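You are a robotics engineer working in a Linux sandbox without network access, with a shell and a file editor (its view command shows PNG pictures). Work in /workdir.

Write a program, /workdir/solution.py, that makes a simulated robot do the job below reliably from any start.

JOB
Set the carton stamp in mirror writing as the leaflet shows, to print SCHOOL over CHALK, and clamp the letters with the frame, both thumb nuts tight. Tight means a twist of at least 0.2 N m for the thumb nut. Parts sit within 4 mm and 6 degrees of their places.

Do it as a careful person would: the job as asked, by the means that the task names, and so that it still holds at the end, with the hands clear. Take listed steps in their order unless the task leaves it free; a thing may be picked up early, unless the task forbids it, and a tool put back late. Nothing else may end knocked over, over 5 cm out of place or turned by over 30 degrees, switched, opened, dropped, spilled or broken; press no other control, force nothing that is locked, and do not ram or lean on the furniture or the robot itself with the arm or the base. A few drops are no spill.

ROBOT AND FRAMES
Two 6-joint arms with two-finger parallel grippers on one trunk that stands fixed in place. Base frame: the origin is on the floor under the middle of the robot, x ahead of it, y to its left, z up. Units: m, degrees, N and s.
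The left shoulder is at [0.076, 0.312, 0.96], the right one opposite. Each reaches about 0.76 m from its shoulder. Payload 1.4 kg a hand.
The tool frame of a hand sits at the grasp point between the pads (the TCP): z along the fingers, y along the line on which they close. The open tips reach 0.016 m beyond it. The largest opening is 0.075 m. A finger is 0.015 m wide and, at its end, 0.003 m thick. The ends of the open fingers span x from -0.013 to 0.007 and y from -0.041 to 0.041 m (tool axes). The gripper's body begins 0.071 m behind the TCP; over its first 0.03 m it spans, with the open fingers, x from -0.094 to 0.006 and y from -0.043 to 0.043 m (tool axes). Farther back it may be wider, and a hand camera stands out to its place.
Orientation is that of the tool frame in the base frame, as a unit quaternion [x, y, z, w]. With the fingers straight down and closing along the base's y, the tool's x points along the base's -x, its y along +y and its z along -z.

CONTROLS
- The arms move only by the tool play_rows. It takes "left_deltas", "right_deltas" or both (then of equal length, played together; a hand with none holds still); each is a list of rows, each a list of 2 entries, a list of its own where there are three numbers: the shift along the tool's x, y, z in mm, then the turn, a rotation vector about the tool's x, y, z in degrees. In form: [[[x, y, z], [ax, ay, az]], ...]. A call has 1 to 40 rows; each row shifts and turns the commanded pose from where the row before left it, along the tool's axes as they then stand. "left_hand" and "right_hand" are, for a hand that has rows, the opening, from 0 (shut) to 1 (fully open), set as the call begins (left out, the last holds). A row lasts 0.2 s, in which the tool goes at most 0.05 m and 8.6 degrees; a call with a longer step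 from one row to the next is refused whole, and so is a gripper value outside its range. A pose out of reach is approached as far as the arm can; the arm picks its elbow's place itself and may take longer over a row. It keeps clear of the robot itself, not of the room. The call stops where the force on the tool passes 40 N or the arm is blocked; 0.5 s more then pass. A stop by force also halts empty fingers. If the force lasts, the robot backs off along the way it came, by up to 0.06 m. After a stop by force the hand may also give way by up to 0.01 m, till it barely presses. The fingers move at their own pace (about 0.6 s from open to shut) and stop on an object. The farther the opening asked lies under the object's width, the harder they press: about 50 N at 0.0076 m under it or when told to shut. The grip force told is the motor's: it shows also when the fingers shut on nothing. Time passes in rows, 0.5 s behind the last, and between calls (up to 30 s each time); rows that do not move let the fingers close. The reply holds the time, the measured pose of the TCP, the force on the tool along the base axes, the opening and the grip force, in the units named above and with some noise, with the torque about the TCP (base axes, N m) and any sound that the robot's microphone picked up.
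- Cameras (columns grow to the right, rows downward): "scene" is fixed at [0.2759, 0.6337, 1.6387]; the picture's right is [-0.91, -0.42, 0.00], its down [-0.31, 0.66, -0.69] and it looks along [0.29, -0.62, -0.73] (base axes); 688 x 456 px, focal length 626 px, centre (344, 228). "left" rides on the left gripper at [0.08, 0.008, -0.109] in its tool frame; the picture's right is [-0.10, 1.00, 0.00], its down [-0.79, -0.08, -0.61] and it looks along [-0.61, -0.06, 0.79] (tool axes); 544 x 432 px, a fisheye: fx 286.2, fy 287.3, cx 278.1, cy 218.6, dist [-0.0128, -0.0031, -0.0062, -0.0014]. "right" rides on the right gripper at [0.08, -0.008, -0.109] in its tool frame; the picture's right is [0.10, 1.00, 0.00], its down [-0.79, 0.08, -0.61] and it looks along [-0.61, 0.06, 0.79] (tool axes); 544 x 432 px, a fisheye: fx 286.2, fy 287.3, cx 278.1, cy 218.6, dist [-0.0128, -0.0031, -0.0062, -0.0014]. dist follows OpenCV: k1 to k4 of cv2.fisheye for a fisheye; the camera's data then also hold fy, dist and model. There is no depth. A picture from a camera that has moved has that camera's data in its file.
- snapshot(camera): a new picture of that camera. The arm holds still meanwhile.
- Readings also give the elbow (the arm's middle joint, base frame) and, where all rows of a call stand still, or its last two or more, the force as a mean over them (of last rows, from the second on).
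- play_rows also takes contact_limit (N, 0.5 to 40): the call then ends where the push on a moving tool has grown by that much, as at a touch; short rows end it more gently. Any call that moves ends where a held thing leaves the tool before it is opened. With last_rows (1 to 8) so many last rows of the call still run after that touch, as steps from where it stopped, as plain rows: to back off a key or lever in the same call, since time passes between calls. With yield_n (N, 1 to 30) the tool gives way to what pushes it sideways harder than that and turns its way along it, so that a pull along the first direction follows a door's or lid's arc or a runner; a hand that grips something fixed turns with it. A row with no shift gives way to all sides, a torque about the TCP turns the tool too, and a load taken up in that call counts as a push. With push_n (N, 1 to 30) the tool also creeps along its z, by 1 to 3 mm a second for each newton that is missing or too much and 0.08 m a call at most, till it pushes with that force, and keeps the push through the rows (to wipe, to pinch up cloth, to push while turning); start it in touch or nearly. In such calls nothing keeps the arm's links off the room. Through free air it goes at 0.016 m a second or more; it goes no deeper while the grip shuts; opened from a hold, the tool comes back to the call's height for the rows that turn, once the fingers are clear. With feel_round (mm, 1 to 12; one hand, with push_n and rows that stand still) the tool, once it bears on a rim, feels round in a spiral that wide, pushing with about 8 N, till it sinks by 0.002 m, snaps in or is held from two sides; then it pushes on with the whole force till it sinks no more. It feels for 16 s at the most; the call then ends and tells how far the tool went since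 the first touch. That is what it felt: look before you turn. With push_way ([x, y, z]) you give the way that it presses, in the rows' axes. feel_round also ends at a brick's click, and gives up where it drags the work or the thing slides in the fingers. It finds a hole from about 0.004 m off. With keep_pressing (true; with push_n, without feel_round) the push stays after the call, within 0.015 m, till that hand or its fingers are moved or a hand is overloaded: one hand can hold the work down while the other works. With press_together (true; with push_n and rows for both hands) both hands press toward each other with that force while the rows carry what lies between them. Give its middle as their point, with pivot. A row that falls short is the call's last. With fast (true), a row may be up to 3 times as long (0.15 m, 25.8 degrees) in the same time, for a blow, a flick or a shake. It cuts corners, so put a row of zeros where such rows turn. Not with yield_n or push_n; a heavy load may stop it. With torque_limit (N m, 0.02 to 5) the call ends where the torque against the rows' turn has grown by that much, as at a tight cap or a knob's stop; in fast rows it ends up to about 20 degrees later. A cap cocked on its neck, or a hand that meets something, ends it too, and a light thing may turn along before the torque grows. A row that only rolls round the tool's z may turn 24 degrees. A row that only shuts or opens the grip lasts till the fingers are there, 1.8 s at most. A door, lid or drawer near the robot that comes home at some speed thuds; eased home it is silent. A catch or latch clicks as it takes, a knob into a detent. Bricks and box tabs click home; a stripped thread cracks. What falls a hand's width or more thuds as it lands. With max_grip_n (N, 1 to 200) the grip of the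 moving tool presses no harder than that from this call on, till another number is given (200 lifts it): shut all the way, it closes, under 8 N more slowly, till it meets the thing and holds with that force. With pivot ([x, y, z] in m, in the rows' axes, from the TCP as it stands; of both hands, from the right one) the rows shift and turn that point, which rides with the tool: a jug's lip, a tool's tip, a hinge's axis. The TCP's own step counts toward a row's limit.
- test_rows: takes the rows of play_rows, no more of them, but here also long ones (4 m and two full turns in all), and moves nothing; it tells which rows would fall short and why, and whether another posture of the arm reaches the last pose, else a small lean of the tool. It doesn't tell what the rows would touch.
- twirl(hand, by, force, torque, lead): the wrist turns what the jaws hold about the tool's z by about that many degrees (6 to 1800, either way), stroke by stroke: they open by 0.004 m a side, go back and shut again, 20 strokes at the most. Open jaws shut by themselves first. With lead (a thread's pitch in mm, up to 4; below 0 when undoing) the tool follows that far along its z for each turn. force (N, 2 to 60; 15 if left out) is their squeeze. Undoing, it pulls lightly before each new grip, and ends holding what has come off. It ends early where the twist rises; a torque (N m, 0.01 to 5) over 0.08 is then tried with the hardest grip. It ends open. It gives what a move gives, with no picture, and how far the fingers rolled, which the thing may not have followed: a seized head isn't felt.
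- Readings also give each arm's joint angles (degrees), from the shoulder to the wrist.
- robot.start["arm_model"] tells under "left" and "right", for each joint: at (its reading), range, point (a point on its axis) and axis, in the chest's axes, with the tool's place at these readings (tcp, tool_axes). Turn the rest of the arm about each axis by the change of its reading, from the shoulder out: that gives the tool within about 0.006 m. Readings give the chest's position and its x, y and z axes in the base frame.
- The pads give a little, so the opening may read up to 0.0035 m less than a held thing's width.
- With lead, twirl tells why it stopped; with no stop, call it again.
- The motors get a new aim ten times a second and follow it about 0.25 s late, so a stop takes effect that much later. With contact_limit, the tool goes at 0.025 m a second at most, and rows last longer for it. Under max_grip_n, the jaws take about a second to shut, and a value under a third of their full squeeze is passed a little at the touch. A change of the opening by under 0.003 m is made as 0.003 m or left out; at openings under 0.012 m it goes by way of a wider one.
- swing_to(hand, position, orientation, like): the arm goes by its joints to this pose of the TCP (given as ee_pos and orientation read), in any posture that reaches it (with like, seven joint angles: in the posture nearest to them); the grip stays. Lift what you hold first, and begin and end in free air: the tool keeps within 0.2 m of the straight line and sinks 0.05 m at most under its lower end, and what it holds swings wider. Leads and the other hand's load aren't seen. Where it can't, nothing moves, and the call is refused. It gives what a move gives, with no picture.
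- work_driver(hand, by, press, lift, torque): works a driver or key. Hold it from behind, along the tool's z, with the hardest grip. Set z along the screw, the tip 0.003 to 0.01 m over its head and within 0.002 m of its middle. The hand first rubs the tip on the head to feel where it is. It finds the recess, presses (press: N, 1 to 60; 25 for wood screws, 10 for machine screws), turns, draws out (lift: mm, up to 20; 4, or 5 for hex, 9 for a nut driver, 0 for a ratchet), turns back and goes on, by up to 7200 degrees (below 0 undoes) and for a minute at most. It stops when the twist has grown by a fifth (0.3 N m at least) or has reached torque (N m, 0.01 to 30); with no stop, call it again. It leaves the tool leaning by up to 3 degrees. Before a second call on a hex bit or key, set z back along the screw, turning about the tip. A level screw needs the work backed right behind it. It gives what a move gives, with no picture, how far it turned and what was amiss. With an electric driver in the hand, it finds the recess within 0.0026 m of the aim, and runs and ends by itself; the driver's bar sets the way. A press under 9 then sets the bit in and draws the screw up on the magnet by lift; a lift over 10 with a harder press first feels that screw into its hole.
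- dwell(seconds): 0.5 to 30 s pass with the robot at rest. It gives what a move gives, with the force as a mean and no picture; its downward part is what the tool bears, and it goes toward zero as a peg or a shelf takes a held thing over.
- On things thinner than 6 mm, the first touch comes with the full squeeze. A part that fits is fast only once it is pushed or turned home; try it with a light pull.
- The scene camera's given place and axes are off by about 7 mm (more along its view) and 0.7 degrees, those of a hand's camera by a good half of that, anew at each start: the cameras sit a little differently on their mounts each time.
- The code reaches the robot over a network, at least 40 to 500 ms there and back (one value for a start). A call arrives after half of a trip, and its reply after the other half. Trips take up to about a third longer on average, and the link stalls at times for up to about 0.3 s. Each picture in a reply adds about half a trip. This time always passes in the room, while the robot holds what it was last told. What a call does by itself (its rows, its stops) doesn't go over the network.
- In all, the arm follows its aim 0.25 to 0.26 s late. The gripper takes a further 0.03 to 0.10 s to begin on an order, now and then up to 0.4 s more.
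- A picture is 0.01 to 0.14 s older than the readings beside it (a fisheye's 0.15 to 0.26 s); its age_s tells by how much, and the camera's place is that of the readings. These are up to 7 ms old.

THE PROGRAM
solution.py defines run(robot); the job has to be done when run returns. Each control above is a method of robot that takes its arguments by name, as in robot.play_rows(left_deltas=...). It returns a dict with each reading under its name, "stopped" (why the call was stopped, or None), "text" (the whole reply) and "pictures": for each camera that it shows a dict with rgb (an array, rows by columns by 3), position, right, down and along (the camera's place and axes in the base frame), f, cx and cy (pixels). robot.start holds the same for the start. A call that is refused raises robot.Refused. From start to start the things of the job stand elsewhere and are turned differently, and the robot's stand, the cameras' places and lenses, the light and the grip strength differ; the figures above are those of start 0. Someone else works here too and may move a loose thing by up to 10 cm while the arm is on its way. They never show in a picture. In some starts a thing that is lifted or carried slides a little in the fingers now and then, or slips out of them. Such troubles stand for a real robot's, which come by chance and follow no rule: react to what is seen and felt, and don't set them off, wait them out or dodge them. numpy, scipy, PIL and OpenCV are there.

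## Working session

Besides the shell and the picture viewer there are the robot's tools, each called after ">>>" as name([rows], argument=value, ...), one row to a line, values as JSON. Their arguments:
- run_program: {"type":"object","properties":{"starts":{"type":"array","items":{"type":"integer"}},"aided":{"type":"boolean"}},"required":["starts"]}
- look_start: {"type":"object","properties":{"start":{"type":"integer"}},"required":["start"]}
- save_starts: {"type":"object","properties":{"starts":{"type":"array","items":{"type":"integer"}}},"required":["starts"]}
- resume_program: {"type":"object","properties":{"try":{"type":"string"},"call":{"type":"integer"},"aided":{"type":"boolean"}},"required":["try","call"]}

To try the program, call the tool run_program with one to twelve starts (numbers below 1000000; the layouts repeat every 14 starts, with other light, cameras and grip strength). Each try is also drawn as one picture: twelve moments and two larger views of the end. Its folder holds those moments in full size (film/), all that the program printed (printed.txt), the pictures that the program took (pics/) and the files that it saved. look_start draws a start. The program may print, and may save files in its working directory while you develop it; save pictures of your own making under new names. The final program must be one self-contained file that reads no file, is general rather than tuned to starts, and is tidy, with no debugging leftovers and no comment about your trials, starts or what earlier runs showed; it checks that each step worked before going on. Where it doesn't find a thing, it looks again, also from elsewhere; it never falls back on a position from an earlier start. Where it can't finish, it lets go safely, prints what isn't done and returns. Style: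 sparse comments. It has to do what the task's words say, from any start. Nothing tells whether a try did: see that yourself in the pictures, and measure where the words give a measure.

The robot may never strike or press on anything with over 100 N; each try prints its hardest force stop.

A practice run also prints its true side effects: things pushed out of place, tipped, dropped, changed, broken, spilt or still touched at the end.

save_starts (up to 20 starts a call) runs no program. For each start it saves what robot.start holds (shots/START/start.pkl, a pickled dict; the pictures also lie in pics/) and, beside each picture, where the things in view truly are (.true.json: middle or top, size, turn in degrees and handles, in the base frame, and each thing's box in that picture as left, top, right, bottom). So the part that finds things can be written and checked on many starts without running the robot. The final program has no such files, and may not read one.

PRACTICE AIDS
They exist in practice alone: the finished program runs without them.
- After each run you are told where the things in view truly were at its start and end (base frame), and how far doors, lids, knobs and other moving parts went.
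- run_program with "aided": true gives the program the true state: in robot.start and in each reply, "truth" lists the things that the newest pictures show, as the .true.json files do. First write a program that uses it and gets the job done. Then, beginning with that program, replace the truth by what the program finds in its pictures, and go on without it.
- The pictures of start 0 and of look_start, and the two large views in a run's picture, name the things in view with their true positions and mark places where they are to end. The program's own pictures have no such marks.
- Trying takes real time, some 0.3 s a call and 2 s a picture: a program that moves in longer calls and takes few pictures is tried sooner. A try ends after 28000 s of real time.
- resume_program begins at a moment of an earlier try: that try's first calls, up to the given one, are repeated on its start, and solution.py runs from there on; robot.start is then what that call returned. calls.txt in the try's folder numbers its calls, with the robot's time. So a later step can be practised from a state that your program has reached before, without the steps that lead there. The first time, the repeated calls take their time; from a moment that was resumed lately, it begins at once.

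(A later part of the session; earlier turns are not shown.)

```bash
cd /workdir && cat src/f_plan.py src/g_find.py
```

```text
# ---------------------------------------------------------------- planning

def hand_cloud(opening):
    """Points round a hand, with more room the farther they are from its tips."""
    points = []
    for z in (16, 11, 5, -2, -9, -16, -24, -32, -45, -58):
        front, thick = (np.interp(-z, -FINGER[:, 0], FINGER[:, k]) for k in (1, 2))
        room = (16 - z) * 0.05
        points += [(x, s * (opening / MM / 2 + y), z) for x in np.linspace(front - room, min(FINGER_BACK, 21 - z) + room, 3 - int(front / 18))
                   for y in (0, thick + room) for s in (-1, 1)]
    points += itertools.product(np.linspace(-98, 10, 7), np.linspace(-47, 47, 6), [-67])
    points += itertools.product((-100, 14), np.linspace(-66, 66, 7), (-100, -140))
    lens = shift(*CAMERA / MM) @ turn(1, -37.7 * DEG)
    points += list(apply(lens, list(itertools.product((-14, 14), (-22, -7, 7, 22), (-24, -10, 4)))))
    return np.array(points) * MM


# Leaflet and cloths stand beyond the board: their keep-out blocks, from the holder's middle.
SURROUNDINGS = [solid(box(135, 500, -300, 100), 740, 810), solid(box(-300, 500, -700, -490), 740, 810),
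                *(solid(box(150 + 10 * k, 500, 50, 650), 740, 770 + 30 * k) for k in range(10))]


class Ground:
    """Height map of what a hand has to keep clear of; what is clear can be left straight up."""
    CELL, SIZE, MARGINS = 2 * MM, (450, 700), (2, 4, 8, 16)

    def __init__(self, station, things):
        self.corner = station.pose[:2, 3] - np.array(self.SIZE) * self.CELL / 2
        heights = np.full(self.SIZE, TABLE_Z, np.float32)
        solids = [apply(t.pose, s) for t in [station, *things] for s in t.shape.solids] + [apply(station.pose, s) for s in SURROUNDINGS]
        for s in sorted(solids, key=lambda s: s[:, 2].max()):
            cv2.fillConvexPoly(heights, cv2.convexHull(self.cells(s)[:, ::-1].copy()), s[:, 2].max())
        self.heights = {m: cv2.dilate(heights, cv2.getStructuringElement(cv2.MORPH_ELLIPSE, (m + 1, m + 1))) for m in (0, *self.MARGINS)}

    def cells(self, points):
        return np.clip(np.rint((points[..., :2] - self.corner) / self.CELL).astype(np.int32), 0, np.array(self.SIZE, np.int32) - 1)

    def under(self, points, margin=0):
        cells = self.cells(points)
        return self.heights[margin][cells[..., 0], cells[..., 1]]

    def clearance(self, poses, cloud, margin):
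        points = cloud @ poses[..., :3, :3].swapaxes(-1, -2) + poses[..., None, :3, 3]
        return (points[..., 2] - self.under(points, margin)).min(-1)


HOVER = shift(z=0.04)


def strain(side, poses, ground=None, opening=None):
    """How awkward tool poses are: 0 is easy, 1 is worth a detour, inf is impossible."""
    cost = np.full(poses.shape[:-2], np.inf)
    steep = poses[..., 2, 2] < -0.5
    steep[steep] = reachable(side, poses[steep]) & reachable(side, HOVER @ poses[steep], spare=6 * MM, slack=2 * DEG)
    poses = poses[steep]
    q, spare = solve_arm(side, poses)
    price = (0.4 * np.exp(-spare / 0.025) + 0.4 * np.exp(-np.minimum(q - JOINT_LOW, JOINT_HIGH - q).min(-1) / (6 * DEG))
             + 0.25 * (poses[:, 2, 0] + 0.3) ** 2 + 1.5 * poses[:, 2, 1] ** 2)
    if ground:
        tight, cloud = np.ones(len(poses), bool), hand_cloud(opening)
        for margin, toll in ((8, 0.4), (4, 1.5), (2, np.inf)):
            tight[tight] = ground.clearance(poses[tight], cloud, margin) < 0.5 * MM
            price[tight] += toll
    cost[steep] = price
    return cost


STEP = 7.5 * DEG
PINCH = shift(2 * MM, 0, -11.5 * MM)
PLAY = 13 * MM


def grasps(kind):
    """Tool poses in a thing's frame, by way of closing and by angle of approach, and the width for each way.

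    The first two ways hold a block off its middle, so that the fingers don't touch its neighbour in the row."""
    if kind == NUT:
        ways = [((0, 0, 9.7), heading, 25.5) for heading in (90, -90)]
    else:
        ways = [((0, y, 17), heading, 26) for y in (5.5, 0) for heading in (90, -90)] + [((0, 0, 17), heading, 20) for heading in (0, 180)]
    return (np.array([[hand_pose(np.array(point) * MM, heading * DEG, k * STEP) @ PINCH for k in range(48)] for point, heading, _ in ways]),
            [width * MM for *_, width in ways])


def twins(kind, pose):
    """All poses in which a thing is the same."""
    count = 24 if kind == NUT else 2 if kind in (BLANK, 'H', 'O') else 1
    return np.array([pose @ turn(2, 2 * np.pi * k / count) for k in range(count)])


def free_spots(station, ground, count=14):
    """Well spread places on the board to set a thing down."""
    grid = apply(station.pose, [(x, y, BOARD_Z) for x in np.arange(-0.16, 0.1, 0.015) for y in np.arange(-0.315, 0.32, 0.015)
                                if abs(y) > 0.14])
    for room in (30, 20, 10):
        ring = np.c_[circle(room * MM, 12), np.zeros(12)]
        free = grid[(ground.under(grid[:, None] + np.vstack([ring, ring / 2]), 16) < BOARD_Z + MM).all(1)]
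        if len(free) > 2 * count:
            break
    spots = list(free[np.argsort(np.hypot(free[:, 0], free[:, 1]))[:1]])
    while 0 < len(spots) < count:
        spots.append(free[np.argmax(length(free[:, None] - spots).min(1) * (0.8 - np.hypot(free[:, 0], free[:, 1])))])
    return spots


def quirks(count):
    """Small departures from a square grasp, and their prices."""
    twists = RNG.uniform(-1, 1, (count, 6)) * (4 * MM, 0, 2 * MM, 20 * DEG, 4 * DEG, 20 * DEG) - (0, 0, 2 * MM, 0, 0, 0)
    twists[:, 3::2] *= RNG.uniform(0.2, 1, (count, 1))
    return (np.array([motion(twist, -PINCH[:3, 3]) for twist in twists]),
            0.3 + (length(twists[:, 3::2]) / (20 * DEG)) ** 2 + 0.2 * (length(twists[:, :3]) / (5 * MM)) ** 2)


Step = collections.namedtuple('Step', 'side start grasp width target last cost')


def plan(thing, goals, prices, station, ground):
    """The first transfer on the best way to one of the goals, by way of the board where one grasp won't do."""
    holds, widths = grasps(thing.kind)

    def costs(poses, ground, quirk=np.eye(4)):
        return np.stack([np.stack([strain(side, poses[..., None, :, :] @ way @ quirk, ground, width + PLAY)
                                   for way, width in zip(holds, widths)], -2) for side in SIDES], -3)

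    def best(table):
        return np.unravel_index(np.argmin(table), table.shape)

    starts = twins(thing.kind, thing.pose)
    here, quirk = costs(starts, ground), np.eye(4)
    final = costs(goals, None) + np.reshape(prices, (-1, 1, 1, 1))
    final[:, :, 2:] = final[..., 6:] = np.inf
    finish, relay = final.min(0), np.full(here.shape[1:], np.inf)
    spots = free_spots(station, ground) if (here + finish).min() > 1.2 else []
    if spots:
        rests = [np.eye(4)]
        if tilt_of(thing.pose) > 100 * DEG:
            rests += [shift(z=0.0127 if thing.kind == NUT else 0.0098) @ turn(0, s * np.pi / 2) @ shift(z=-0.01) for s in (-1, 1)]
        nodes = np.array([shift(*spot) @ turn(2, yaw) @ rest for spot in spots for yaw in np.arange(0, 360, 20) * DEG for rest in rests])
        there, leans = costs(nodes, ground), np.arange(-3, 4)
        put = np.array([np.roll(there, -k, -1) + 0.15 * k ** 2 for k in leans])
        for _ in range(3):
            onward = put + 1 + (there + np.minimum(finish, relay)).min((1, 2, 3))[:, None, None, None]
            relay = onward.min((0, 1))
    total = here + np.minimum(finish, relay)
    if spots and total.min() > np.min(relay, where=np.isfinite(relay), initial=9) + 1.5:
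        options, tolls = quirks(600 // len(starts[::2]))
        odd = costs(starts[::2], ground, options[:, None, None]) + relay + tolls[:, None, None, None, None]
        if odd.min() < total.min():
            k = best(odd)[0]
            starts, total, quirk, finish = starts[::2], odd[k], options[k], finish + np.inf
    if not np.isfinite(total.min()):
        return None
    start, arm, way, angle = best(total)
    grasp, last = holds[way, angle] @ quirk, finish[arm, way, angle] <= relay[arm, way, angle]
    if last:
        target = goals[np.argmin(final[:, arm, way, angle])]
    else:
        lean, node = best(onward[..., arm, way, angle])
        target = nodes[node] @ holds[way, (angle + leans[lean]) % 48] @ inverse(holds[way, angle])
    return Step(list(SIDES)[arm], starts[start], grasp, widths[way], target, last, total.min())


def within_reach(side, pose):
    inward = unit((arm_base(side) - pose[:3, 3]) * (1, 1, 0))
    for _ in range(40):
        if solve_arm(side, pose)[1] > 5 * MM:
            break
        pose = shift(*inward * 3 * MM) @ pose
    return pose


def route(side, start, goal, ground, cloud):
    """Up, across at the lowest safe height, and down."""
    for height in np.arange(min(start[2, 3], goal[2, 3]), 1.05, 0.01):
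        a, b = (within_reach(side, shift(z=max(0, height - T[2, 3])) @ T) for T in (start, goal))
        across = joint_line(side, a, b)
        if ground.clearance(np.array(line(a, across[0], 0.01) + [T for pair in zip(across, across[1:]) for T in line(*pair, 0.015)]),
                            cloud, 16).min() > 14 * MM:
            break
    return line(start, a, 0.025) + [a] + across + [b] + line(b, goal, 0.025)


# ---------------------------------------------------------------- finding things

def edge_scores(view, shape, poses, offsets, count=70):
    """How close the edges of a shape lie to those of the picture, for each pose and offset: sum of hits, and samples."""
    rows = shape.edges[RNG.permutation(len(shape.edges))[:2 * count]]
    back = poses[:, :3, :3].swapaxes(1, 2)
    points, first, second = rows[:, :3] @ back + poses[:, None, :3, 3], rows[:, 3:6] @ back, rows[:, 6:9] @ back
    toward = view.pose[:3, 3] - points
    a, b = (first * toward).sum(-1), (second * toward).sum(-1)
    shown = (a * b < 0) & (rows[:, 11] == 0) | (np.minimum(a, b) > 0) & (rows[:, 10] >= 0)
    shown &= view.inside(view.project(points))
    owner, points, tangents = np.nonzero(shown)[0], points[shown], np.cross(first[shown], second[shown])
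    pixels, middle = view.project(points), poses[:, :3, 3].mean(0)
    normals = (view.project(points + tangents * 1e-4) - pixels)[:, ::-1] * (1, -1)
    moves = view.project(middle + offsets) - view.project(middle)
    gaps = view.gap_at(np.float32(pixels[:, None]) + np.float32(moves), normals[:, None])
    total = np.zeros((len(poses), len(offsets)))
    np.add.at(total, owner, 1 / (1 + (gaps / 1.8) ** 2))
    return total, np.bincount(owner, minlength=len(poses))[:, None]


PLATE_GRID = np.stack(np.meshgrid(np.arange(-11.5, 11.6, 0.5), np.arange(-8.75, 8.8, 0.5), [30.2], indexing='ij'), -1).reshape(47, 36, 3) * MM


def standard(a):
    a = a - a.mean((-2, -1), keepdims=True)
    return a / (np.sqrt((a * a).sum((-2, -1), keepdims=True)) + 1e-9)


def stencil(glyph):
    canvas = np.zeros((47 * 4, 36 * 4), np.float32)
    cv2.fillPoly(canvas, [np.int32((np.array(outline) * 8 + (71.5, 93.5)) * 16) for outline in glyph], 1, shift=4)
    return standard(cv2.GaussianBlur(cv2.resize(canvas, (36, 47), interpolation=cv2.INTER_AREA), (0, 0), 1.3))


STENCILS = np.array([[stencil(glyph), stencil(glyph)[::-1, ::-1]] for glyph in GLYPHS.values()])


def read_glyph(views, thing, others):
    """The likeliest letter on a block, whether it stands the other way round, and how well it agrees."""
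    agreement, total = 0, 1e-9
    for view in views:
        toward = view.pose[:3, 3] - apply(thing.pose, PLATE_GRID[23, 18])
        facing = unit(toward) @ thing.pose[:3, 2]
        if facing > 0.3 and view.visible(apply(thing.pose, PLATE_GRID[6::17, 5::13].reshape(-1, 3)), others).all():
            plates = [apply(thing.pose, PLATE_GRID + (x, y, 0)) for x in (-MM, 0, MM) for y in (-MM, 0, MM)]
            colours = view.sample(view.project(np.array(plates)))
            ink = standard(0.5 * colours[..., 2] - colours[..., 0] - 0.5 * colours[..., 1])
            weight = (facing / length(toward)) ** 4
            agreement, total = agreement + weight * np.einsum('sij,gtij->sgt', ink, STENCILS).max(0), total + weight
    agreement = np.broadcast_to(agreement / total, STENCILS.shape[:2])
    letter, turned = np.unravel_index(np.argmax(agreement), agreement.shape)
    return list(GLYPHS)[letter], bool(turned), agreement


def refit(views, thing, others, spread, pivot=None, search=800):
    """Corrects a thing's pose."""
    pivot = thing.centre if pivot is None else pivot
    for stage in ((search, (4, 3, 2, 1.5) if search else (2.5, 2, 1.5)), (0, (2, 1.5))):
        fit = Fit([Sight(view, [thing], others) for view in views], pivot, spread, *stage)
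        thing.pose = fit.motion @ thing.pose
    return fit


def lying(rest, turns):
    return np.array([turn(2, yaw) @ rest for yaw in np.arange(0, turns, 10) * DEG])


SIDE, OVER = turn(0, np.pi / 2), turn(0, np.pi)
ANYHOW = np.array([rigid(R, (0, 0, 0)) for R in Rotation.random(1200, 1).as_matrix()])
# Kind, orientations, how much evidence that needs, and whether it then lies flat.
USUAL = [('letter', lying(np.eye(4), 180), 0, True), (BLANK, lying(np.eye(4), 180), 0, True), (NUT, lying(np.eye(4), 1), 0, True)]
UNUSUAL = [(NUT, lying(OVER, 1), 0.03, True), (NUT, lying(SIDE, 360), 0.02, True), (NUT, ANYHOW[:250], 0.04, False),
           *((kind, lying(rest, turns), 0.02, True) for kind in ('letter', BLANK)
             for rest, turns in ((SIDE, 360), (turn(1, 98.6 * DEG), 360), (OVER, 180))),
           ('letter', ANYHOW, 0.04, False), (BLANK, ANYHOW, 0.04, False)]
OFFSETS = np.array([(x, y, 0) for x in np.arange(-12.5, 13, 2.5) for y in np.arange(-12.5, 13, 2.5) if np.hypot(x, y) < 14]) * MM


def candidates(views, seed, levels, ways, others):
    """The best fitting thing for each way of lying near the seed, with its merit."""
    found = []
    for (kind, turns, doubt, flat), level in itertools.product(ways, levels if ways is USUAL else levels):
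        if not flat and level != min(levels):
            continue
        shape, poses = SHAPES[kind], turns.copy()
        poses[:, :2, 3] = seed[:2] - (turns[:, :3, :3] @ shape.centre)[:, :2]
        poses[:, 2, 3] = level - (turns[:, 2, :3] @ shape.corners.T).min(1)
        scores = [edge_scores(view, shape, poses, OFFSETS, 70 if flat else 45) for view in views[:3]]
        scores = sum(total for total, _ in scores) / (sum(count for _, count in scores) + 10)
        for k in np.argsort(-scores.max(1))[:2 if flat else 5]:
            thing = Thing(kind, shift(*OFFSETS[np.argmax(scores[k])]) @ poses[k])
            spread = spread_of(2, 2, 0.4, 0.5, 0.5, 5) if flat else spread_of(2, 2, 1.5, 8, 8, 8)
            fit = refit(views, thing, others, spread, search=0 if flat else 600)
            thing.match, thing.count = fit.match, len(fit.hits)
            found.append((fit.match - doubt, thing))
    return found


class Clutter:
    """Where on the table the pictures show edges of many directions that no known thing accounts for."""
    CELL, LOW, SIZE, LEVEL = 0.004, np.array([-0.236, -0.48]), np.array([94, 240]), BOARD_Z + 0.012

    def __init__(self, views, station, known):
        cells = np.moveaxis(np.indices(self.SIZE), 0, -1).reshape(-1, 2)
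        self.places = apply(station.pose, np.c_[self.LOW + cells * self.CELL, np.full(len(cells), self.LEVEL)])
        self.untried, self.votes = np.ones(len(cells), bool), []
        for view in views:
            eye, away = view.pose[:3, 3], length(self.places - view.pose[:3, 3])
            weight = (away < 0.36) * view.visible(self.places, known, -2 * MM) / away ** 2
            pixels = np.argwhere(view.gaps.min(0) == 0)
            rays = view.rays(pixels[:, ::-1])
            reach = (self.LEVEL - eye[2]) / np.minimum(rays[:, 2], -0.01)
            points = eye + rays * reach[:, None]
            cell = np.rint((apply(inverse(station.pose), points)[:, :2] - self.LOW) / self.CELL).astype(int)
            keep = (cell >= 0).all(1) & (cell < self.SIZE).all(1) & (reach < 0.38)
            keep[keep] = view.visible(points[keep], known, -3 * MM)
            v, u = pixels[keep].T
            mass = np.minimum(view.steepness[v, u] / 300, 1) ** 2 * reach[keep] / view.focal[0] / MM
            self.votes.append([view, weight, points[keep], cell[keep] @ (self.SIZE[1], 1), mass, np.exp(2j * np.pi * view.ways[v, u] / view.BINS)])

    def explain(self, thing):
        self.untried &= length((self.places - thing.centre)[:, :2]) > 0.02
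        for view, _, points, _, mass, _ in self.votes:
            eye = view.pose[:3, 3]
            mass *= view.visible(points + (points - eye) * 0.2, [thing], -3 * MM)

    def hottest(self):
        total = weights = 0
        for _, weight, _, cell, mass, phase in self.votes:
            sums = [cv2.GaussianBlur(np.bincount(cell, mass * part, len(weight)).reshape(self.SIZE) * 1.0, (0, 0), 2.8).ravel()
                    for part in (1, phase.real, phase.imag)]
            total, weights = total + weight * np.sqrt(np.maximum(sums[0] - np.hypot(*sums[1:]), 0)), weights + weight
        self.heat = total / (weights + 3) * self.untried
        k = np.argmax(self.heat)
        self.untried &= length(self.places - self.places[k]) > 0.016
        return self.places[k], self.heat[k]
```

```bash
cd /workdir && cat src/h_job.py dev/y.py dev/e8.py dev/e10.py dev/e11.py dev/e12.py dev/d1.py dev/lib.py
```

```text
# ---------------------------------------------------------------- handling things

class Mishap(Exception):
    pass


class Hands:
    """Looks, picks and puts, and keeps track of where things are."""

    def __init__(self, robot):
        self.arms = {side: Arm(robot, side) for side in SIDES}
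        self.station = self.frame = None
        self.things, self.busy = [], None

    def ground(self, *without):
        return Ground(self.station, [t for t in [self.frame, *self.things] if t not in without])

    def others(self, *without):
        return [t for t in [self.station, self.frame, *self.things] if t not in without]

    def look(self, arm, picture=None):
        view = View(picture or arm.picture())
        if arm.held:
            arm.held.pose = arm.pose @ arm.grip
        marks = [t for t in (self.station, self.frame) if t is not arm.held]
        pose, fit = find_hand(view, arm.mount, arm.pose, arm.error.predict(arm.read)[1], marks, self.others(*marks), arm.opening)
        view.match = fit.match
        if fit.match > 0.4:
            arm.saw(pose, fit.covariance * 4)
        view.hand.pose = arm.pose if fit.match <= 0.4 else pose
        view.pose = view.hand.pose @ arm.mount
        return view

    def refit(self, view, thing, spread, pivot=None):
        """Corrects a thing's pose; tells how well it matches."""
        pivot = thing.centre if pivot is None else pivot
        for stage in ((800,), (0, (2, 1.5))):
            fit = Fit([Sight(view, [thing], self.others(thing))], pivot, spread, *stage)
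            thing.pose = fit.motion @ thing.pose
        return fit.match

    def look_at_held(self, arm):
        view, thing = self.look(arm), arm.held
        thing.pose = view.hand.pose @ arm.grip
        match = self.refit(view, thing, spread_of(2, 0.7, 2, 1, 5, 1, frame=view.hand.pose), apply(view.hand.pose, -PINCH[:3, 3]))
        arm.grip = inverse(view.hand.pose) @ thing.pose
        return match

    def check(self, arm, stopped):
        if stopped:
            raise Mishap(f'the {arm.side} arm stopped: {stopped}')

    def travel(self, arm, goal, opening=None, ignore=None):
        if self.busy not in (arm, None):
            self.park()
        self.busy = arm
        cloud = hand_cloud(max(arm.opening, opening or 0))
        if arm.held:
            cloud = np.vstack([cloud, apply(arm.grip, arm.held.shape.corners)])
        path = route(arm.side, arm.pose, within_reach(arm.side, goal), self.ground(arm.held), cloud)
        self.check(arm, arm.move(path, shake=0, rest=2, opening=opening))

    def park(self):
        if self.busy:
            self.travel(self.busy, self.busy.home)
        self.busy = None

    def pick(self, arm, thing, grasp, width):
        self.travel(arm, HOVER @ thing.pose @ grasp, width + PLAY)
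        match = self.refit(self.look(arm), thing, spread_of(4, 4, 1, 1.5, 1.5, 5))
        self.note('pick', arm, thing, match)
        self.check(arm, arm.settle(thing.pose @ grasp, 2 * MM))
        grip = inverse(arm.pose) @ thing.pose
        self.check(arm, arm.play([arm.command] * 3, opening=0))
        self.note('shut', arm, thing, twist_between(inverse(grasp), grip) * U)
        if not width - 4.5 * MM < arm.opening < width + 7 * MM:
            arm.play([arm.command] * 2, opening=width + PLAY)
            raise Mishap(f'missed the {thing.kind}')
        arm.held, arm.grip = thing, inverse(grasp)

    def release(self, arm, play=PLAY):
        thing = arm.held
        thing.pose = arm.pose @ arm.grip
        arm.held = None
        arm.play([arm.read] * 3, opening=arm.opening + play)
        self.check(arm, arm.move(line(arm.pose, HOVER @ arm.pose, 0.012), shake=0, rest=2))

    def put(self, arm, pose):
        thing = arm.held

        def hand(height):
            return shift(z=BOARD_Z + height - Thing(thing.kind, pose).lowest) @ pose @ inverse(arm.grip)

        self.travel(arm, hand(0.025))
        g = arm.grip
        match = self.look_at_held(arm)
        self.note('put', arm, thing, match, twist_between(g, arm.grip) * U)
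        self.check(arm, arm.move(line(arm.pose, hand(-1.5 * MM), 0.012)))
        self.release(arm)
        self.note('down', arm, thing, twist_between(pose, thing.pose) * U)
        thing.pose = shift(*thing.pose[:2, 3], BOARD_Z) @ turn(2, yaw_of(thing.pose))


# ---------------------------------------------------------------- the job

ROWS = [(ROW_X, ['S', 'C', 'H', 'O', 'O', 'L']), (-ROW_X, ['C', 'H', 'A', 'L', 'K', BLANK])]
PITCH = 0.0202
LEANS = np.array([10, 13, 16, 19, 22, 25])


class Job(Hands):
    def fetch(self, kind, goals, prices):
        """Gets a thing of that kind into a hand that can bring it to one of the goals."""
        while True:
            thing = min((t for t in self.things if t.kind == kind and t not in self.done), key=lambda t: length(t.centre - goals[0, :3, 3]))
            step = plan(thing, goals, prices, self.station, self.ground(thing))
            if step is None:
                raise Mishap(f'no way to take the {kind}')
            side, thing.pose, grasp, width, target, last, _ = step
            arm = self.arms[side]
            self.pick(arm, thing, grasp, width)
            if last:
                return arm, target
            self.put(arm, target)

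    def set_block(self, kind, x, slot):
        place = self.station.pose @ shift(x, (slot - 2.5) * PITCH, FLOOR_Z)
        heel = shift(-0.016)
        arm, leaning = self.fetch(kind, np.array([place @ heel @ turn(1, -lean * DEG) @ inverse(heel) for lean in LEANS]), ((LEANS - 10) / 11) ** 2)
        block = arm.held

        def hand(x, y, z):
            return shift(x * MM, y * MM, z * MM) @ leaning @ inverse(arm.grip)

        def state(tag):
            self.note(tag, arm, block, twist_between(leaning @ heel, arm.pose @ arm.grip @ heel) * U)

        self.travel(arm, hand(5, 7, 42))
        g = arm.grip
        match = self.look_at_held(arm)
        self.note('over', arm, block, match, twist_between(g, arm.grip) * U)
        self.check(arm, arm.settle(hand(6, 5, 9), 2 * MM))
        state('low')
        if slot == 5:
            self.check(arm, arm.move([hand(6, -3, 9)]))
            state('beside')
            self.check(arm, arm.move([hand(6, -3, 2), hand(6, -3, -4)], shake=0))
        else:
            self.check(arm, arm.move([hand(6, 5, 2), hand(6, 5, -4)], shake=0))
        state('floor')
        self.check(arm, arm.move([hand(1, 0, -4), hand(-4, -4, -4)]))
        state('home')
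        self.look_at_held(arm)
        state('seen')
        self.release(arm, 10 * MM)
        block.pose = place
        match = self.refit(self.look(arm), block, spread_of(1.5, 2, 2, 4, 4, 3))
        self.note('set', arm, block, match, twist_between(place, block.pose) * U)
        self.done.append(block)


import pickle, time
np.set_printoptions(precision=1,suppress=True,linewidth=170)
U=np.repeat([1e3,1/DEG],3)
def kind_of(n): return NUT if 'nut' in n else BLANK if 'blank' in n else FRAME if 'frame' in n else n[7].upper() if 'letter' in n else None
def aim(h,P,d,t=0,pitch=0):
    az=np.arctan2(P[1]-0.3*SIDES[h],P[0]-0.06)
    for p in range(pitch,60,3):
        T=hand_pose(P,az+t*DEG,p*DEG)@shift(z=-d)
        if reachable(h,T): return T
def extra(r): return [l for l in r['text'].split('\n') if not l.startswith(('left','right','time_s','chest','truth')) and len(l)<400]
class Y(Job):
    def __init__(s,robot):
        if len(robot.start.get('pictures') or [])<2: robot.start['pictures']={h:robot.snapshot(camera=h)['pictures'][h] for h in SIDES}
        super().__init__(robot); s.log=[]; s.done=[]; s.truth=[]; s.robot=robot
        snap=robot.snapshot
        class R:
            def __getattr__(r,n): return getattr(robot,n)
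            def snapshot(r,**k):
                o=snap(**k); s.truth=o.get('truth',[]); return o
        for a in s.arms.values(): a.robot=R()
    def setup(s,F=None,filled=False,framed=False,sides=SIDES):
        robot=s.robot; T={(t['name'],tuple(t['centre'])):t for t in robot.start.get('truth',[])}
        F=s.F=np.array(F or [t['centre'] for t in robot.start['truth'] if t['name']=='clamp frame'][0])
        s.station=Thing('station',shift(F[0]+.135,F[1])); s.frame=Thing(FRAME,shift(F[0],F[1],.767) if not framed else shift(F[0]+.135,F[1],RIM_Z))
        if filled:
            s.things=[Thing(k,s.station.pose@shift(x-.001,-.051+.0198*i,FLOOR_Z)) for x,row in ROWS for i,k in enumerate(row)]; s.done=list(s.things)
        for h,a in s.arms.items():
            if h not in sides: continue
            P=[]
            for dx,dy in [(0.0,0.33),(0.16,0.33),(0.02,0.19)]:
                s.travel(a,aim(h,np.r_[F[:2]+(dx,dy*SIDES[h]),.76],.15),OPEN); P.append((a.picture(),a.reply)); T.update({(t['name'],tuple(t['centre'])):t for t in s.truth})
            a.mount,m=find_mount([p for p,r in P],read_pose(P[0][1],h),.075)
            for p,a.reply in P: s.look(a,p)
        for t in T.values():
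            k=kind_of(t['name'])
            if k and k!=FRAME and t['tilt']<3 and not(filled and t['foot_top_z'][0]>.79):
                s.things.append(Thing(k,shift(*t['centre'][:2],t['foot_top_z'][0])@turn(2,(t['yaw']+90)*DEG)))
                if k!=NUT and t['foot_top_z'][0]>.79: s.done.append(s.things[-1])
    def look(s,arm,picture=None):
        p=picture or arm.picture(); v=super().look(arm,p); s.v=v
        s.log.append(dict(cam=arm.side,tag='',pic=p,true=v.hand.pose,mount=arm.mount,read={k:x for k,x in arm.reply.items() if k not in('pictures','truth')},things=[(t.kind,t.pose) for t in s.others()])); return v
    def note(s,tag,arm,t,*more):
        tr=''
        if tag in('pick','set','seen','frame','nut'):
            c=t.centre; near=[u for u in s.truth if kind_of(u['name'])==t.kind and length(np.array(u['centre'])-c)<.03]
            tr=[f"true-est {(np.array(u['centre'])-c)*1e3} yaw {(u['yaw']+90-yaw_of(t.pose)/DEG+180)%360-180:.0f} tilt {u['tilt']} rel {(np.array(u['centre'])-s.station.pose[:3,3])*1e3}" for u in near][:1]
            s.log[-1].update(tag=tag,things=[(t.kind,t.pose) for t in s.others()])
        print(f"{arm.reply['time_s']:.0f} #{len(s.log)-1} {tag} {arm.side[0]} {t.kind} m{s.v.match:.2f} o{arm.opening*1e3:.1f}",*[f'{m:.2f}' if np.ndim(m)==0 and not isinstance(m,str) else m for m in more],*tr,*extra(arm.reply))
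    def save(s): pickle.dump(s.log,open('log.pkl','wb'))
def run(robot):
    j=Y(robot)
    try:
        j.setup()
        for x,row in ROWS:
            for k,kind in enumerate(row): j.set_block(kind,x,k)
        j.park()
    except Mishap as e: print('MISHAP',e)
    finally: j.save()
def run(robot):
    j=Y(robot)
    try:
        j.setup((.42,-.12,0),filled=True,sides=['right']); a=j.arms['right']; f=j.frame
        grasp=hand_pose((0,-.086,.004),np.pi/2,30*DEG)@PINCH
        place=j.station.pose@shift(-.0005,-.0005,RIM_Z)
        def st(tag,look=True):
            m=j.look_at_held(a) if look else 0
            f.pose=a.pose@a.grip
            j.note('frame',a,f,tag,m,twist_between(place,f.pose)*U,'grip',twist_between(inverse(grasp),a.grip)*U,a.reply['right_force'])
        j.pick(a,f,grasp,.04); st('shut')
        a.move(line(a.pose,shift(z=.03)@a.pose,.01)); st('lifted')
        hand=lambda x,y,z: shift(x*MM,y*MM,z*MM)@place@inverse(a.grip)
        j.travel(a,hand(0,0,45)); st('over')
        a.settle(hand(0,0,32),1*MM); st('hover')
        a.settle(hand(0,0,29),1*MM); st('hover')
        for z in (22,16,10,4,-3):
            a.move([hand(0,0,z)]); st(f'z{z}')
        j.release(a); v=j.look(a); j.note('frame',a,f,j.refit(v,f,spread_of(1,1,2,2,2,1)),twist_between(place,f.pose)*U)
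        j.park()
    except Mishap as e: print('MISHAP',e)
    finally: j.save()
def sweep(point,ground):
    best=None; H=np.arange(-140,141,5)*DEG
    for side in SIDES:
        for pitch in np.arange(15,51,5)*DEG:
            c=strain(side,np.array([hand_pose(point,h,pitch)@PINCH for h in H]),ground,.045)
            for n in range(8,29):
                w=np.convolve(np.minimum(c,99),np.ones(n+1),'valid')/(n+1); k=np.argmin(w); sc=w[k]-n*.04
                if best is None or sc<best[0]: best=sc,side,pitch,H[k:k+n+1]
    return best[1:]
def run(robot):
    j=Y(robot)
    try:
        j.setup((.42,-.12,0),filled=True,framed=True)
        seat=j.station.pose@shift(0,STUD_Y,STUD_Z)
        goals=twins(NUT,seat@shift(z=-.005))
        j.things=[t for t in j.things if t.kind!=NUT or t.pose[1,3]>0]
        a,target=j.fetch(NUT,goals,np.zeros(24)); nut=a.held
        hand=lambda z: shift(z=z*MM)@target@inverse(a.grip)
        def st(tag,look=True):
            m=j.look_at_held(a) if look else 0
            nut.pose=a.pose@a.grip
            j.note('nut' if look else '',a,nut,tag,m,twist_between(target,nut.pose)*U)
        j.travel(a,hand(30)); st('over'); a.settle(hand(11),2*MM); st('hover'); a.move(line(a.pose,hand(-5),.005)); st('down')
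        j.release(a,.02)
        nut.pose=target; side,pitch,H=sweep(target[:3,3]+(0,0,.005),j.ground(nut)); print(side,pitch/DEG,H[[0,-1]]/DEG); a=j.arms[side]
        H=np.linspace(H[0],H[-1],int((H[-1]-H[0])/(8*DEG))+2); z=target[2,3]
        at=lambda h: hand_pose((*target[:2,3],z+.011),h,pitch)@PINCH
        def tr(): 
            j.look(a); return [(u['centre'][2],u['yaw']) for u in j.truth if 'nut' in u['name'] and length(np.array(u['centre'])-target[:3,3])<.02]
        j.travel(a,HOVER@at(H[-1]),.045); j.look(a); a.settle(at(H[-1]),2*MM); print(tr())
        hold=lambda: np.round(a.reply[side+'_moment'],2).tolist()
        for k in range(40):
            a.play([a.command]*4,opening=0,max_grip_n=15); m0=hold(); o=a.opening
            r=a.move([at(h) for h in H[::-1][1:]],shake=0,rest=0,torque_limit=.12)
            got=twist_between(at(H[-1]),a.pose)*U
            print(k,f'{o*1e3:.1f} {a.reply[side+"_gripper_force"]}',m0,hold(),f'{got[5]:.0f}',(apply(a.pose,-PINCH[:3,3])-target[:3,3])*1e3,tr() if k%4==0 or r else '',extra(a.reply)[-1:] )
            z=max(RIM_Z+.008,z+got[5]/360*MM)
            if r and k>8: break
            a.play([a.read]*2,opening=.045); a.move([at(h) for h in H if h>H[-1]+got[5]*DEG])
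        a.play([a.read]*2,opening=.045); a.move([at(h) for h in H if h>H[-1]+got[5]*DEG]+[at(H[-1])])
        a.play([a.command]*4,opening=0,max_grip_n=200)
        for d in range(0,60,3):
            r=a.move([at(H[-1]-d*DEG)],shake=0,rest=3); print('t',d,f'{twist_between(at(H[-1]),a.pose)[5]/DEG:.1f}',np.round(a.reply[side+'_moment'],2).tolist(),a.reply[side+'_force'],tr() if d%6==0 else '',extra(a.reply))
            if abs(a.reply[side+'_moment'][2])>1.6 or r: break
        a.play([a.read]*3,opening=.045); print(hold(),tr())
    except Mishap as e: print('MISHAP',e)
    finally: j.save()
def sweep(point,ground):
    best=None; H=np.arange(-140,141,5)*DEG
    for side in SIDES:
        for pitch in np.arange(15,51,5)*DEG:
            c=strain(side,np.array([hand_pose(point,h,pitch)@PINCH for h in H]),ground,.045)
            for n in range(8,29):
                w=np.convolve(np.minimum(c,99),np.ones(n+1),'valid')/(n+1); k=np.argmin(w); sc=w[k]-n*.04
                if best is None or sc<best[0]: best=sc,side,pitch,H[k:k+n+1]
    return best[1:]
def run(robot):
    j=Y(robot)
    try:
        a=j.arms['right']; a.play([shift(z=.02)@a.read,shift(z=.05)@a.read,shift(z=.08)@a.read])
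        j.setup((.42,-.12,0),filled=True,framed=True,sides=['right'])
        nut=Thing(NUT,j.station.pose@shift(0,STUD_Y,.8105)); j.things.append(nut); target=nut.pose
        side,pitch,H=sweep(target[:3,3]+(0,0,.011),j.ground(nut)); print(side,pitch/DEG,H[[0,-1]]/DEG); a=j.arms[side]
        at=lambda h: hand_pose((*target[:2,3],target[2,3]+.011),h,pitch)@PINCH
        def tr(): 
            j.look(a); return [(u['centre'][2],u['yaw']) for u in j.truth if 'nut' in u['name'] and length(np.array(u['centre'])-target[:3,3])<.02]
        for rep in range(3):
            h0=70*DEG
            j.travel(a,HOVER@at(h0),.045); j.look(a); a.settle(at(h0),2*MM); print(tr(),twist_between(at(h0),a.pose)*U)
            a.play([a.command]*3,opening=0,max_grip_n=200); print('shut',a.opening,a.reply[side+'_gripper_force']); hot=0
            for d in range(6,97,6):
                r=a.move([at(h0-d*DEG)],shake=0,rest=3); m=a.reply[side+'_moment']; hot+=abs(m[2])>.15
                print('t',d,f'{twist_between(at(h0),a.pose)[5]/DEG:.1f}',np.round(m,2).tolist(),a.reply[side+'_force'],tr() if hot or d==96 else '',extra(a.reply))
                if hot>6 or r: break
            a.play([a.read]*3,opening=.045); print(a.reply[side+'_moment'],tr())
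            a.move(line(a.pose,HOVER@a.pose,.012),shake=0)
            if hot>6: break
        j.park()
    except Mishap as e: print('MISHAP',e)
    finally: j.save()
from lib import *
from t3 import truth_things
def scene(s,tags=('survey',)):
    log=load(s); TT=truth_things([l for l in log if l['tag']=='survey']); F=[t['centre'] for t in TT if 'frame' in t['name']][0]
    st=Thing('station',shift(F[0]+.135,F[1])); fr=Thing(FRAME,shift(F[0],F[1],.767)); V=[]
    for l in log:
        if tags is None or l['tag'] in tags:
            v=View(l['pic']); v.pose=l['true']@l['mount']; v.hand=Thing('hand',l['true'],hand_shape(.075)); v.tag=l['tag']; V.append(v)
    return st,fr,V,[t for t in TT if 'frame' not in t['name']]
if __name__=='__main__':
  ims=[]
  for s in map(int,sys.argv[1:]):
    st,fr,V,TT=scene(s); t0=time.time(); C=Clutter(V,st,[st,fr]); C.hottest(); heat=C.heat.reshape(C.SIZE)/1.3; pk=((heat==cv2.dilate(heat,np.ones((7,7))))&(heat>.2)).ravel(); P=C.places[pk]
    D=np.array([[length((p-t['centre'])[:2]) for p in P] for t in TT])
    print(s,len(P),f'{time.time()-t0:.1f}s',' '.join(f"{kind_of(t['name'])[0]}{d*1e3:.0f}/{h:.1f}" for t,d,h in zip(TT,D.min(1),C.heat[pk][D.argmin(1)])))
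    im=cv2.applyColorMap(np.uint8(np.clip(heat,0,1)*255),cv2.COLORMAP_JET); im=cv2.resize(im,None,fx=3,fy=3,interpolation=0)
    c=lambda p:(int((p[1]-st.pose[1,3]+.48)/.004*3+1),int((p[0]-st.pose[0,3]+.235)/.004*3+1))
    for t in TT: cv2.circle(im,c(t['centre']),10,(255,255,255),1)
    for p in P: cv2.circle(im,c(p),2,(0,0,0),-1)
    ims.append(im)
  sheet(ims[:6],2)
import glob,os,sys,pickle,time
_root=os.path.dirname(os.path.dirname(os.path.abspath(__file__)))
for _f in sorted(glob.glob(_root+'/src/*.py')): exec(compile(open(_f).read(),_f,'exec'))
np.set_printoptions(precision=2,suppress=True,linewidth=170)
def load(s): return pickle.load(open(f'{_root}/data/s{s}.pkl','rb'))
def kind_of(n): return NUT if 'nut' in n else BLANK if 'blank' in n else FRAME if 'frame' in n else n[7].upper() if 'letter' in n else None
def overlay(view,things,others=(),s=2,crop=None):
    im=cv2.resize(np.ascontiguousarray(view.rgb[:,:,::-1]),None,fx=s,fy=s,interpolation=cv2.INTER_CUBIC)
    S=Sight(view,things,others)
    if len(S.points):
        px,n=S.layout(np.eye(4)); o=S.measure(px,n,1.5)
        for u,e in zip(px,o):
            cv2.circle(im,tuple(np.int32((u+.5)*s*16-8).tolist()),16 if s<4 else 24,(0,255,0) if abs(e)<0.8 else (0,0,255),-1,cv2.LINE_AA,4)
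    if crop is not None:
        c=np.int32(view.project(np.array(crop[0]))*s); r=crop[1]*s
        im=cv2.copyMakeBorder(im,r,r,r,r,0); c=np.clip(c,0,np.array(im.shape[1::-1])-2*r); im=im[c[1]:c[1]+2*r,c[0]:c[0]+2*r]
    return im
def sheet(ims,cols,out='a'):
    ims=list(ims)
    while len(ims)%cols: ims.append(np.zeros_like(ims[0]))
    cv2.imwrite(f'{_root}/tmp/{out}.png',np.vstack([np.hstack(ims[i:i+cols]) for i in range(0,len(ims),cols)]))
```

```bash
cd /workdir && cat dev/t3.py dev/show.py dev/p1.py; cat shots/8/pics/*scene*.true.json | head -c 3500; ls shots/8/pics; ls runs | tail -8
```

```text
from lib import *
def truth_things(log,st=None):
    T={}
    for l in log:
        for t in l['truth']:
            if kind_of(t['name']): T.setdefault((t['name'],tuple(t['centre'])),t)
    return list(T.values())
if __name__=='__main__':
  for s in map(int,sys.argv[1:]):
    log=load(s); F=[t['centre'] for t in truth_things(log) if 'frame' in t['name']][0]
    st=Thing('station',shift(F[0]+.135,F[1])); fr=Thing(FRAME,shift(F[0],F[1],.767)); out=[]; t0=time.time()
    for h in SIDES:
        L=[l for l in log if l['cam']==h]
        X,m=find_mount([l['pic'] for l in L if l['tag']=='survey'],read_pose(L[0]['read'],h),0.075); E=ArmError(h); out.append(f'[{m:.2f}]')
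        for l in L:
            v=View(l['pic']); R=read_pose(l['read'],h); mean,cov=E.predict(R)
            T,f=find_hand(v,X,nudged(R,mean),cov,[st,fr],[],0.075)
            if f.match>0.5: E.learn(R,T,f.covariance*4)
            l.update(true=T,mount=X,cov=f.covariance,match=f.match); out.append(f'{f.match:.2f}/{np.linalg.norm(twist_between(nudged(R,mean),T)[:3])*1000:.0f}')
    print(s,' '.join(out),f'{(time.time()-t0)/len(log):.2f}s')
    pickle.dump(log,open(f'../data/s{s}.pkl','wb'))
from lib import *
run=sys.argv[1]; log=pickle.load(open(f'/workdir/runs/{run}/log.pkl','rb')); ims=[]
for i in map(int,sys.argv[2:]):
    l=log[i]; v=View(l['pic']); v.pose=l['true']@l['mount']; v.hand=Thing('hand',l['true'],hand_shape(l['read'][l['cam']+'_grip_width']))
    th=[Thing(k,p) for k,p in l['things']]
    im=overlay(v,th,s=2)[40:680,160:940].copy(); cv2.putText(im,f"{i} {l['tag']}",(5,25),0,.8,(0,255,255),2); ims.append(im)
sheet(ims,2)
from lib import *
import json
for s in map(int,sys.argv[1:]):
    log=load(s); from t3 import truth_things
    TT=truth_things(log); F=[t['centre'] for t in TT if 'frame' in t['name']][0]
    st=Thing('station',shift(F[0]+.135,F[1])); fr=Thing(FRAME,shift(F[0],F[1],.767))
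    things=[Thing(kind_of(t['name']),shift(*t['centre'][:2],t['foot_top_z'][0])@turn(2,(t['yaw']+90)*DEG)) for t in TT if kind_of(t['name'])!=FRAME and t['tilt']<3]
    done=[]; out=[]; t0=time.time()
    for x,row in ROWS:
        for slot,kind in enumerate(row):
            place=st.pose@shift(x,(slot-2.5)*PITCH,FLOOR_Z); heel=shift(-.016)
            goals=np.array([place @ heel @ turn(1, -lean * DEG) @ inverse(heel) for lean in LEANS])
            c=[t for t in things if t.kind==kind and t not in done]
            if not c: continue
            t=c[0]; o=kind[0]+':'
            for n in range(5):
                r=plan(t,goals,((LEANS-10)/11)**2,st,Ground(st,[u for u in things+[fr] if u is not t]))
                if r is None: o+='NONE'; break
                side,P,g,w,target,last,c=r; o+=(f'({c:.1f})' if c>2 else '')+f'{side[0]}{np.arcsin(-(P@g)[2,0])/DEG:.0f}'; t.pose=target if not last else place
                if last: o+=f'/{tilt_of(target)/DEG:.0f}'; break
                if tilt_of(target)>.01: o+='~'; t.pose=shift(*target[:2,3],.751)@turn(2,yaw_of(target))
            done.append(t); out.append(o)
    print(s,F[:2],' '.join(out),f'{time.time()-t0:.1f}s')
{"time_s": 0.0, "things": [{"name": "letter s block", "centre": [0.645, -0.109, 0.766], "size": [0.02, 0.032, 0.031], "yaw": -98.0, "tilt": 0, "foot_top_z": [0.751, 0.782], "box": [319, 180, 334, 197]}, {"name": "letter c block", "centre": [0.532, 0.21, 0.766], "size": [0.02, 0.032, 0.031], "yaw": -72.0, "tilt": 0, "foot_top_z": [0.751, 0.782], "box": [288, 300, 305, 317]}, {"name": "letter h block", "centre": [0.616, -0.238, 0.766], "size": [0.02, 0.032, 0.031], "yaw": -160.0, "tilt": 0, "foot_top_z": [0.751, 0.782], "box": [357, 150, 367, 166]}, {"name": "letter o block", "centre": [0.441, 0.216, 0.766],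 "size": [0.02, 0.032, 0.031], "yaw": 73.0, "tilt": 0, "foot_top_z": [0.751, 0.782], "box": [323, 320, 341, 341]}, {"name": "letter o block", "centre": [0.536, -0.316, 0.766], "size": [0.02, 0.032, 0.031], "yaw": -169.0, "tilt": 0, "foot_top_z": [0.751, 0.782], "box": [398, 142, 409, 158]}, {"name": "letter l block", "centre": [0.507, 0.111, 0.766], "size": [0.02, 0.032, 0.031], "yaw": -107.0, "tilt": 0, "foot_top_z": [0.751, 0.782], "box": [322, 270, 338, 289]}, {"name": "letter c block", "centre": [0.561, 0.101, 0.766], "size": [0.02, 0.032, 0.031], "yaw": -54.0, "tilt": 0, "foot_top_z": [0.751, 0.782], "box": [304, 258, 319, 273]}, {"name": "letter h block", "centre": [0.435, -0.223, 0.766], "size": [0.02, 0.032, 0.031], "yaw": -175.0, "tilt": 0, "foot_top_z": [0.751, 0.782]}, {"name": "letter a block", "centre": [0.452, -0.441, 0.76], "size": [0.02, 0.032, 0.031], "yaw": -145.0, "tilt": 19, "foot_top_z": [0.74, 0.781], "box": [447, 125, 460, 140]}, {"name": "letter l block", "centre": [0.629, 0.196, 0.766], "size": [0.02, 0.032, 0.031], "yaw": -70.0, "tilt": 0, "foot_top_z": [0.751, 0.782], "box": [254, 277, 270, 292]}, {"name": "letter k block", "centre": [0.398, 0.309, 0.75], "size": [0.02, 0.032, 0.031], "yaw": 119.0, "tilt": 90, "foot_top_z": [0.74, 0.76], "box": [319, 370, 336, 388]}, {"name": "blank block", "centre": [0.424, 0.104, 0.764], "size": [0.02, 0.032, 0.026], "yaw": 122.0, "tilt": 0, "foot_top_z": [0.751, 0.777], "box": [357, 285, 372, 300]}, {"name": "clamp frame", "centre": [0.42, -0.07, 0.771], "size": [0.236, 0.104, 0.008], "yaw": -90.0, "tilt": 0, "foot_top_z": [0.767, 0.775], "box": [373, 228, 431, 269]}, {"name": "thumb nut", "centre": [0.495, 0.275, 0.758], "size": [0.026, 0.026, 0.015], "yaw": 4.0, "tilt": 0, "foot_top_z": [0.751, 0.766], "box":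 [288, 335, 301, 349]}, {"name": "thumb nut", "centre": [0.519, -0.403, 0.758], "size": [0.026, 0.026, 0.015], "yaw": -14.0, "tilt": 0, "foot_top_z": [0.751, 0.766], "box": [419, 127, 429, 137]}, {"name": "letter e block", "centre": [0.49, -0.31, 0.766], "size": [0.02, 0.032, 0.031], "yaw": -90.0, "tilt": 0, "foot_top_z": [0.751, 0.782], "box": [414, 150, 426, 160]}]}000_left.json
000_left.png
000_left.true.json
000_right.json
000_right.png
000_right.true.json
000_scene.json
000_scene.png
000_scene.true.json
010_start9
011_start2
012_start3
013_start9
014_start9
015_start9
016_start9
017_start9
```

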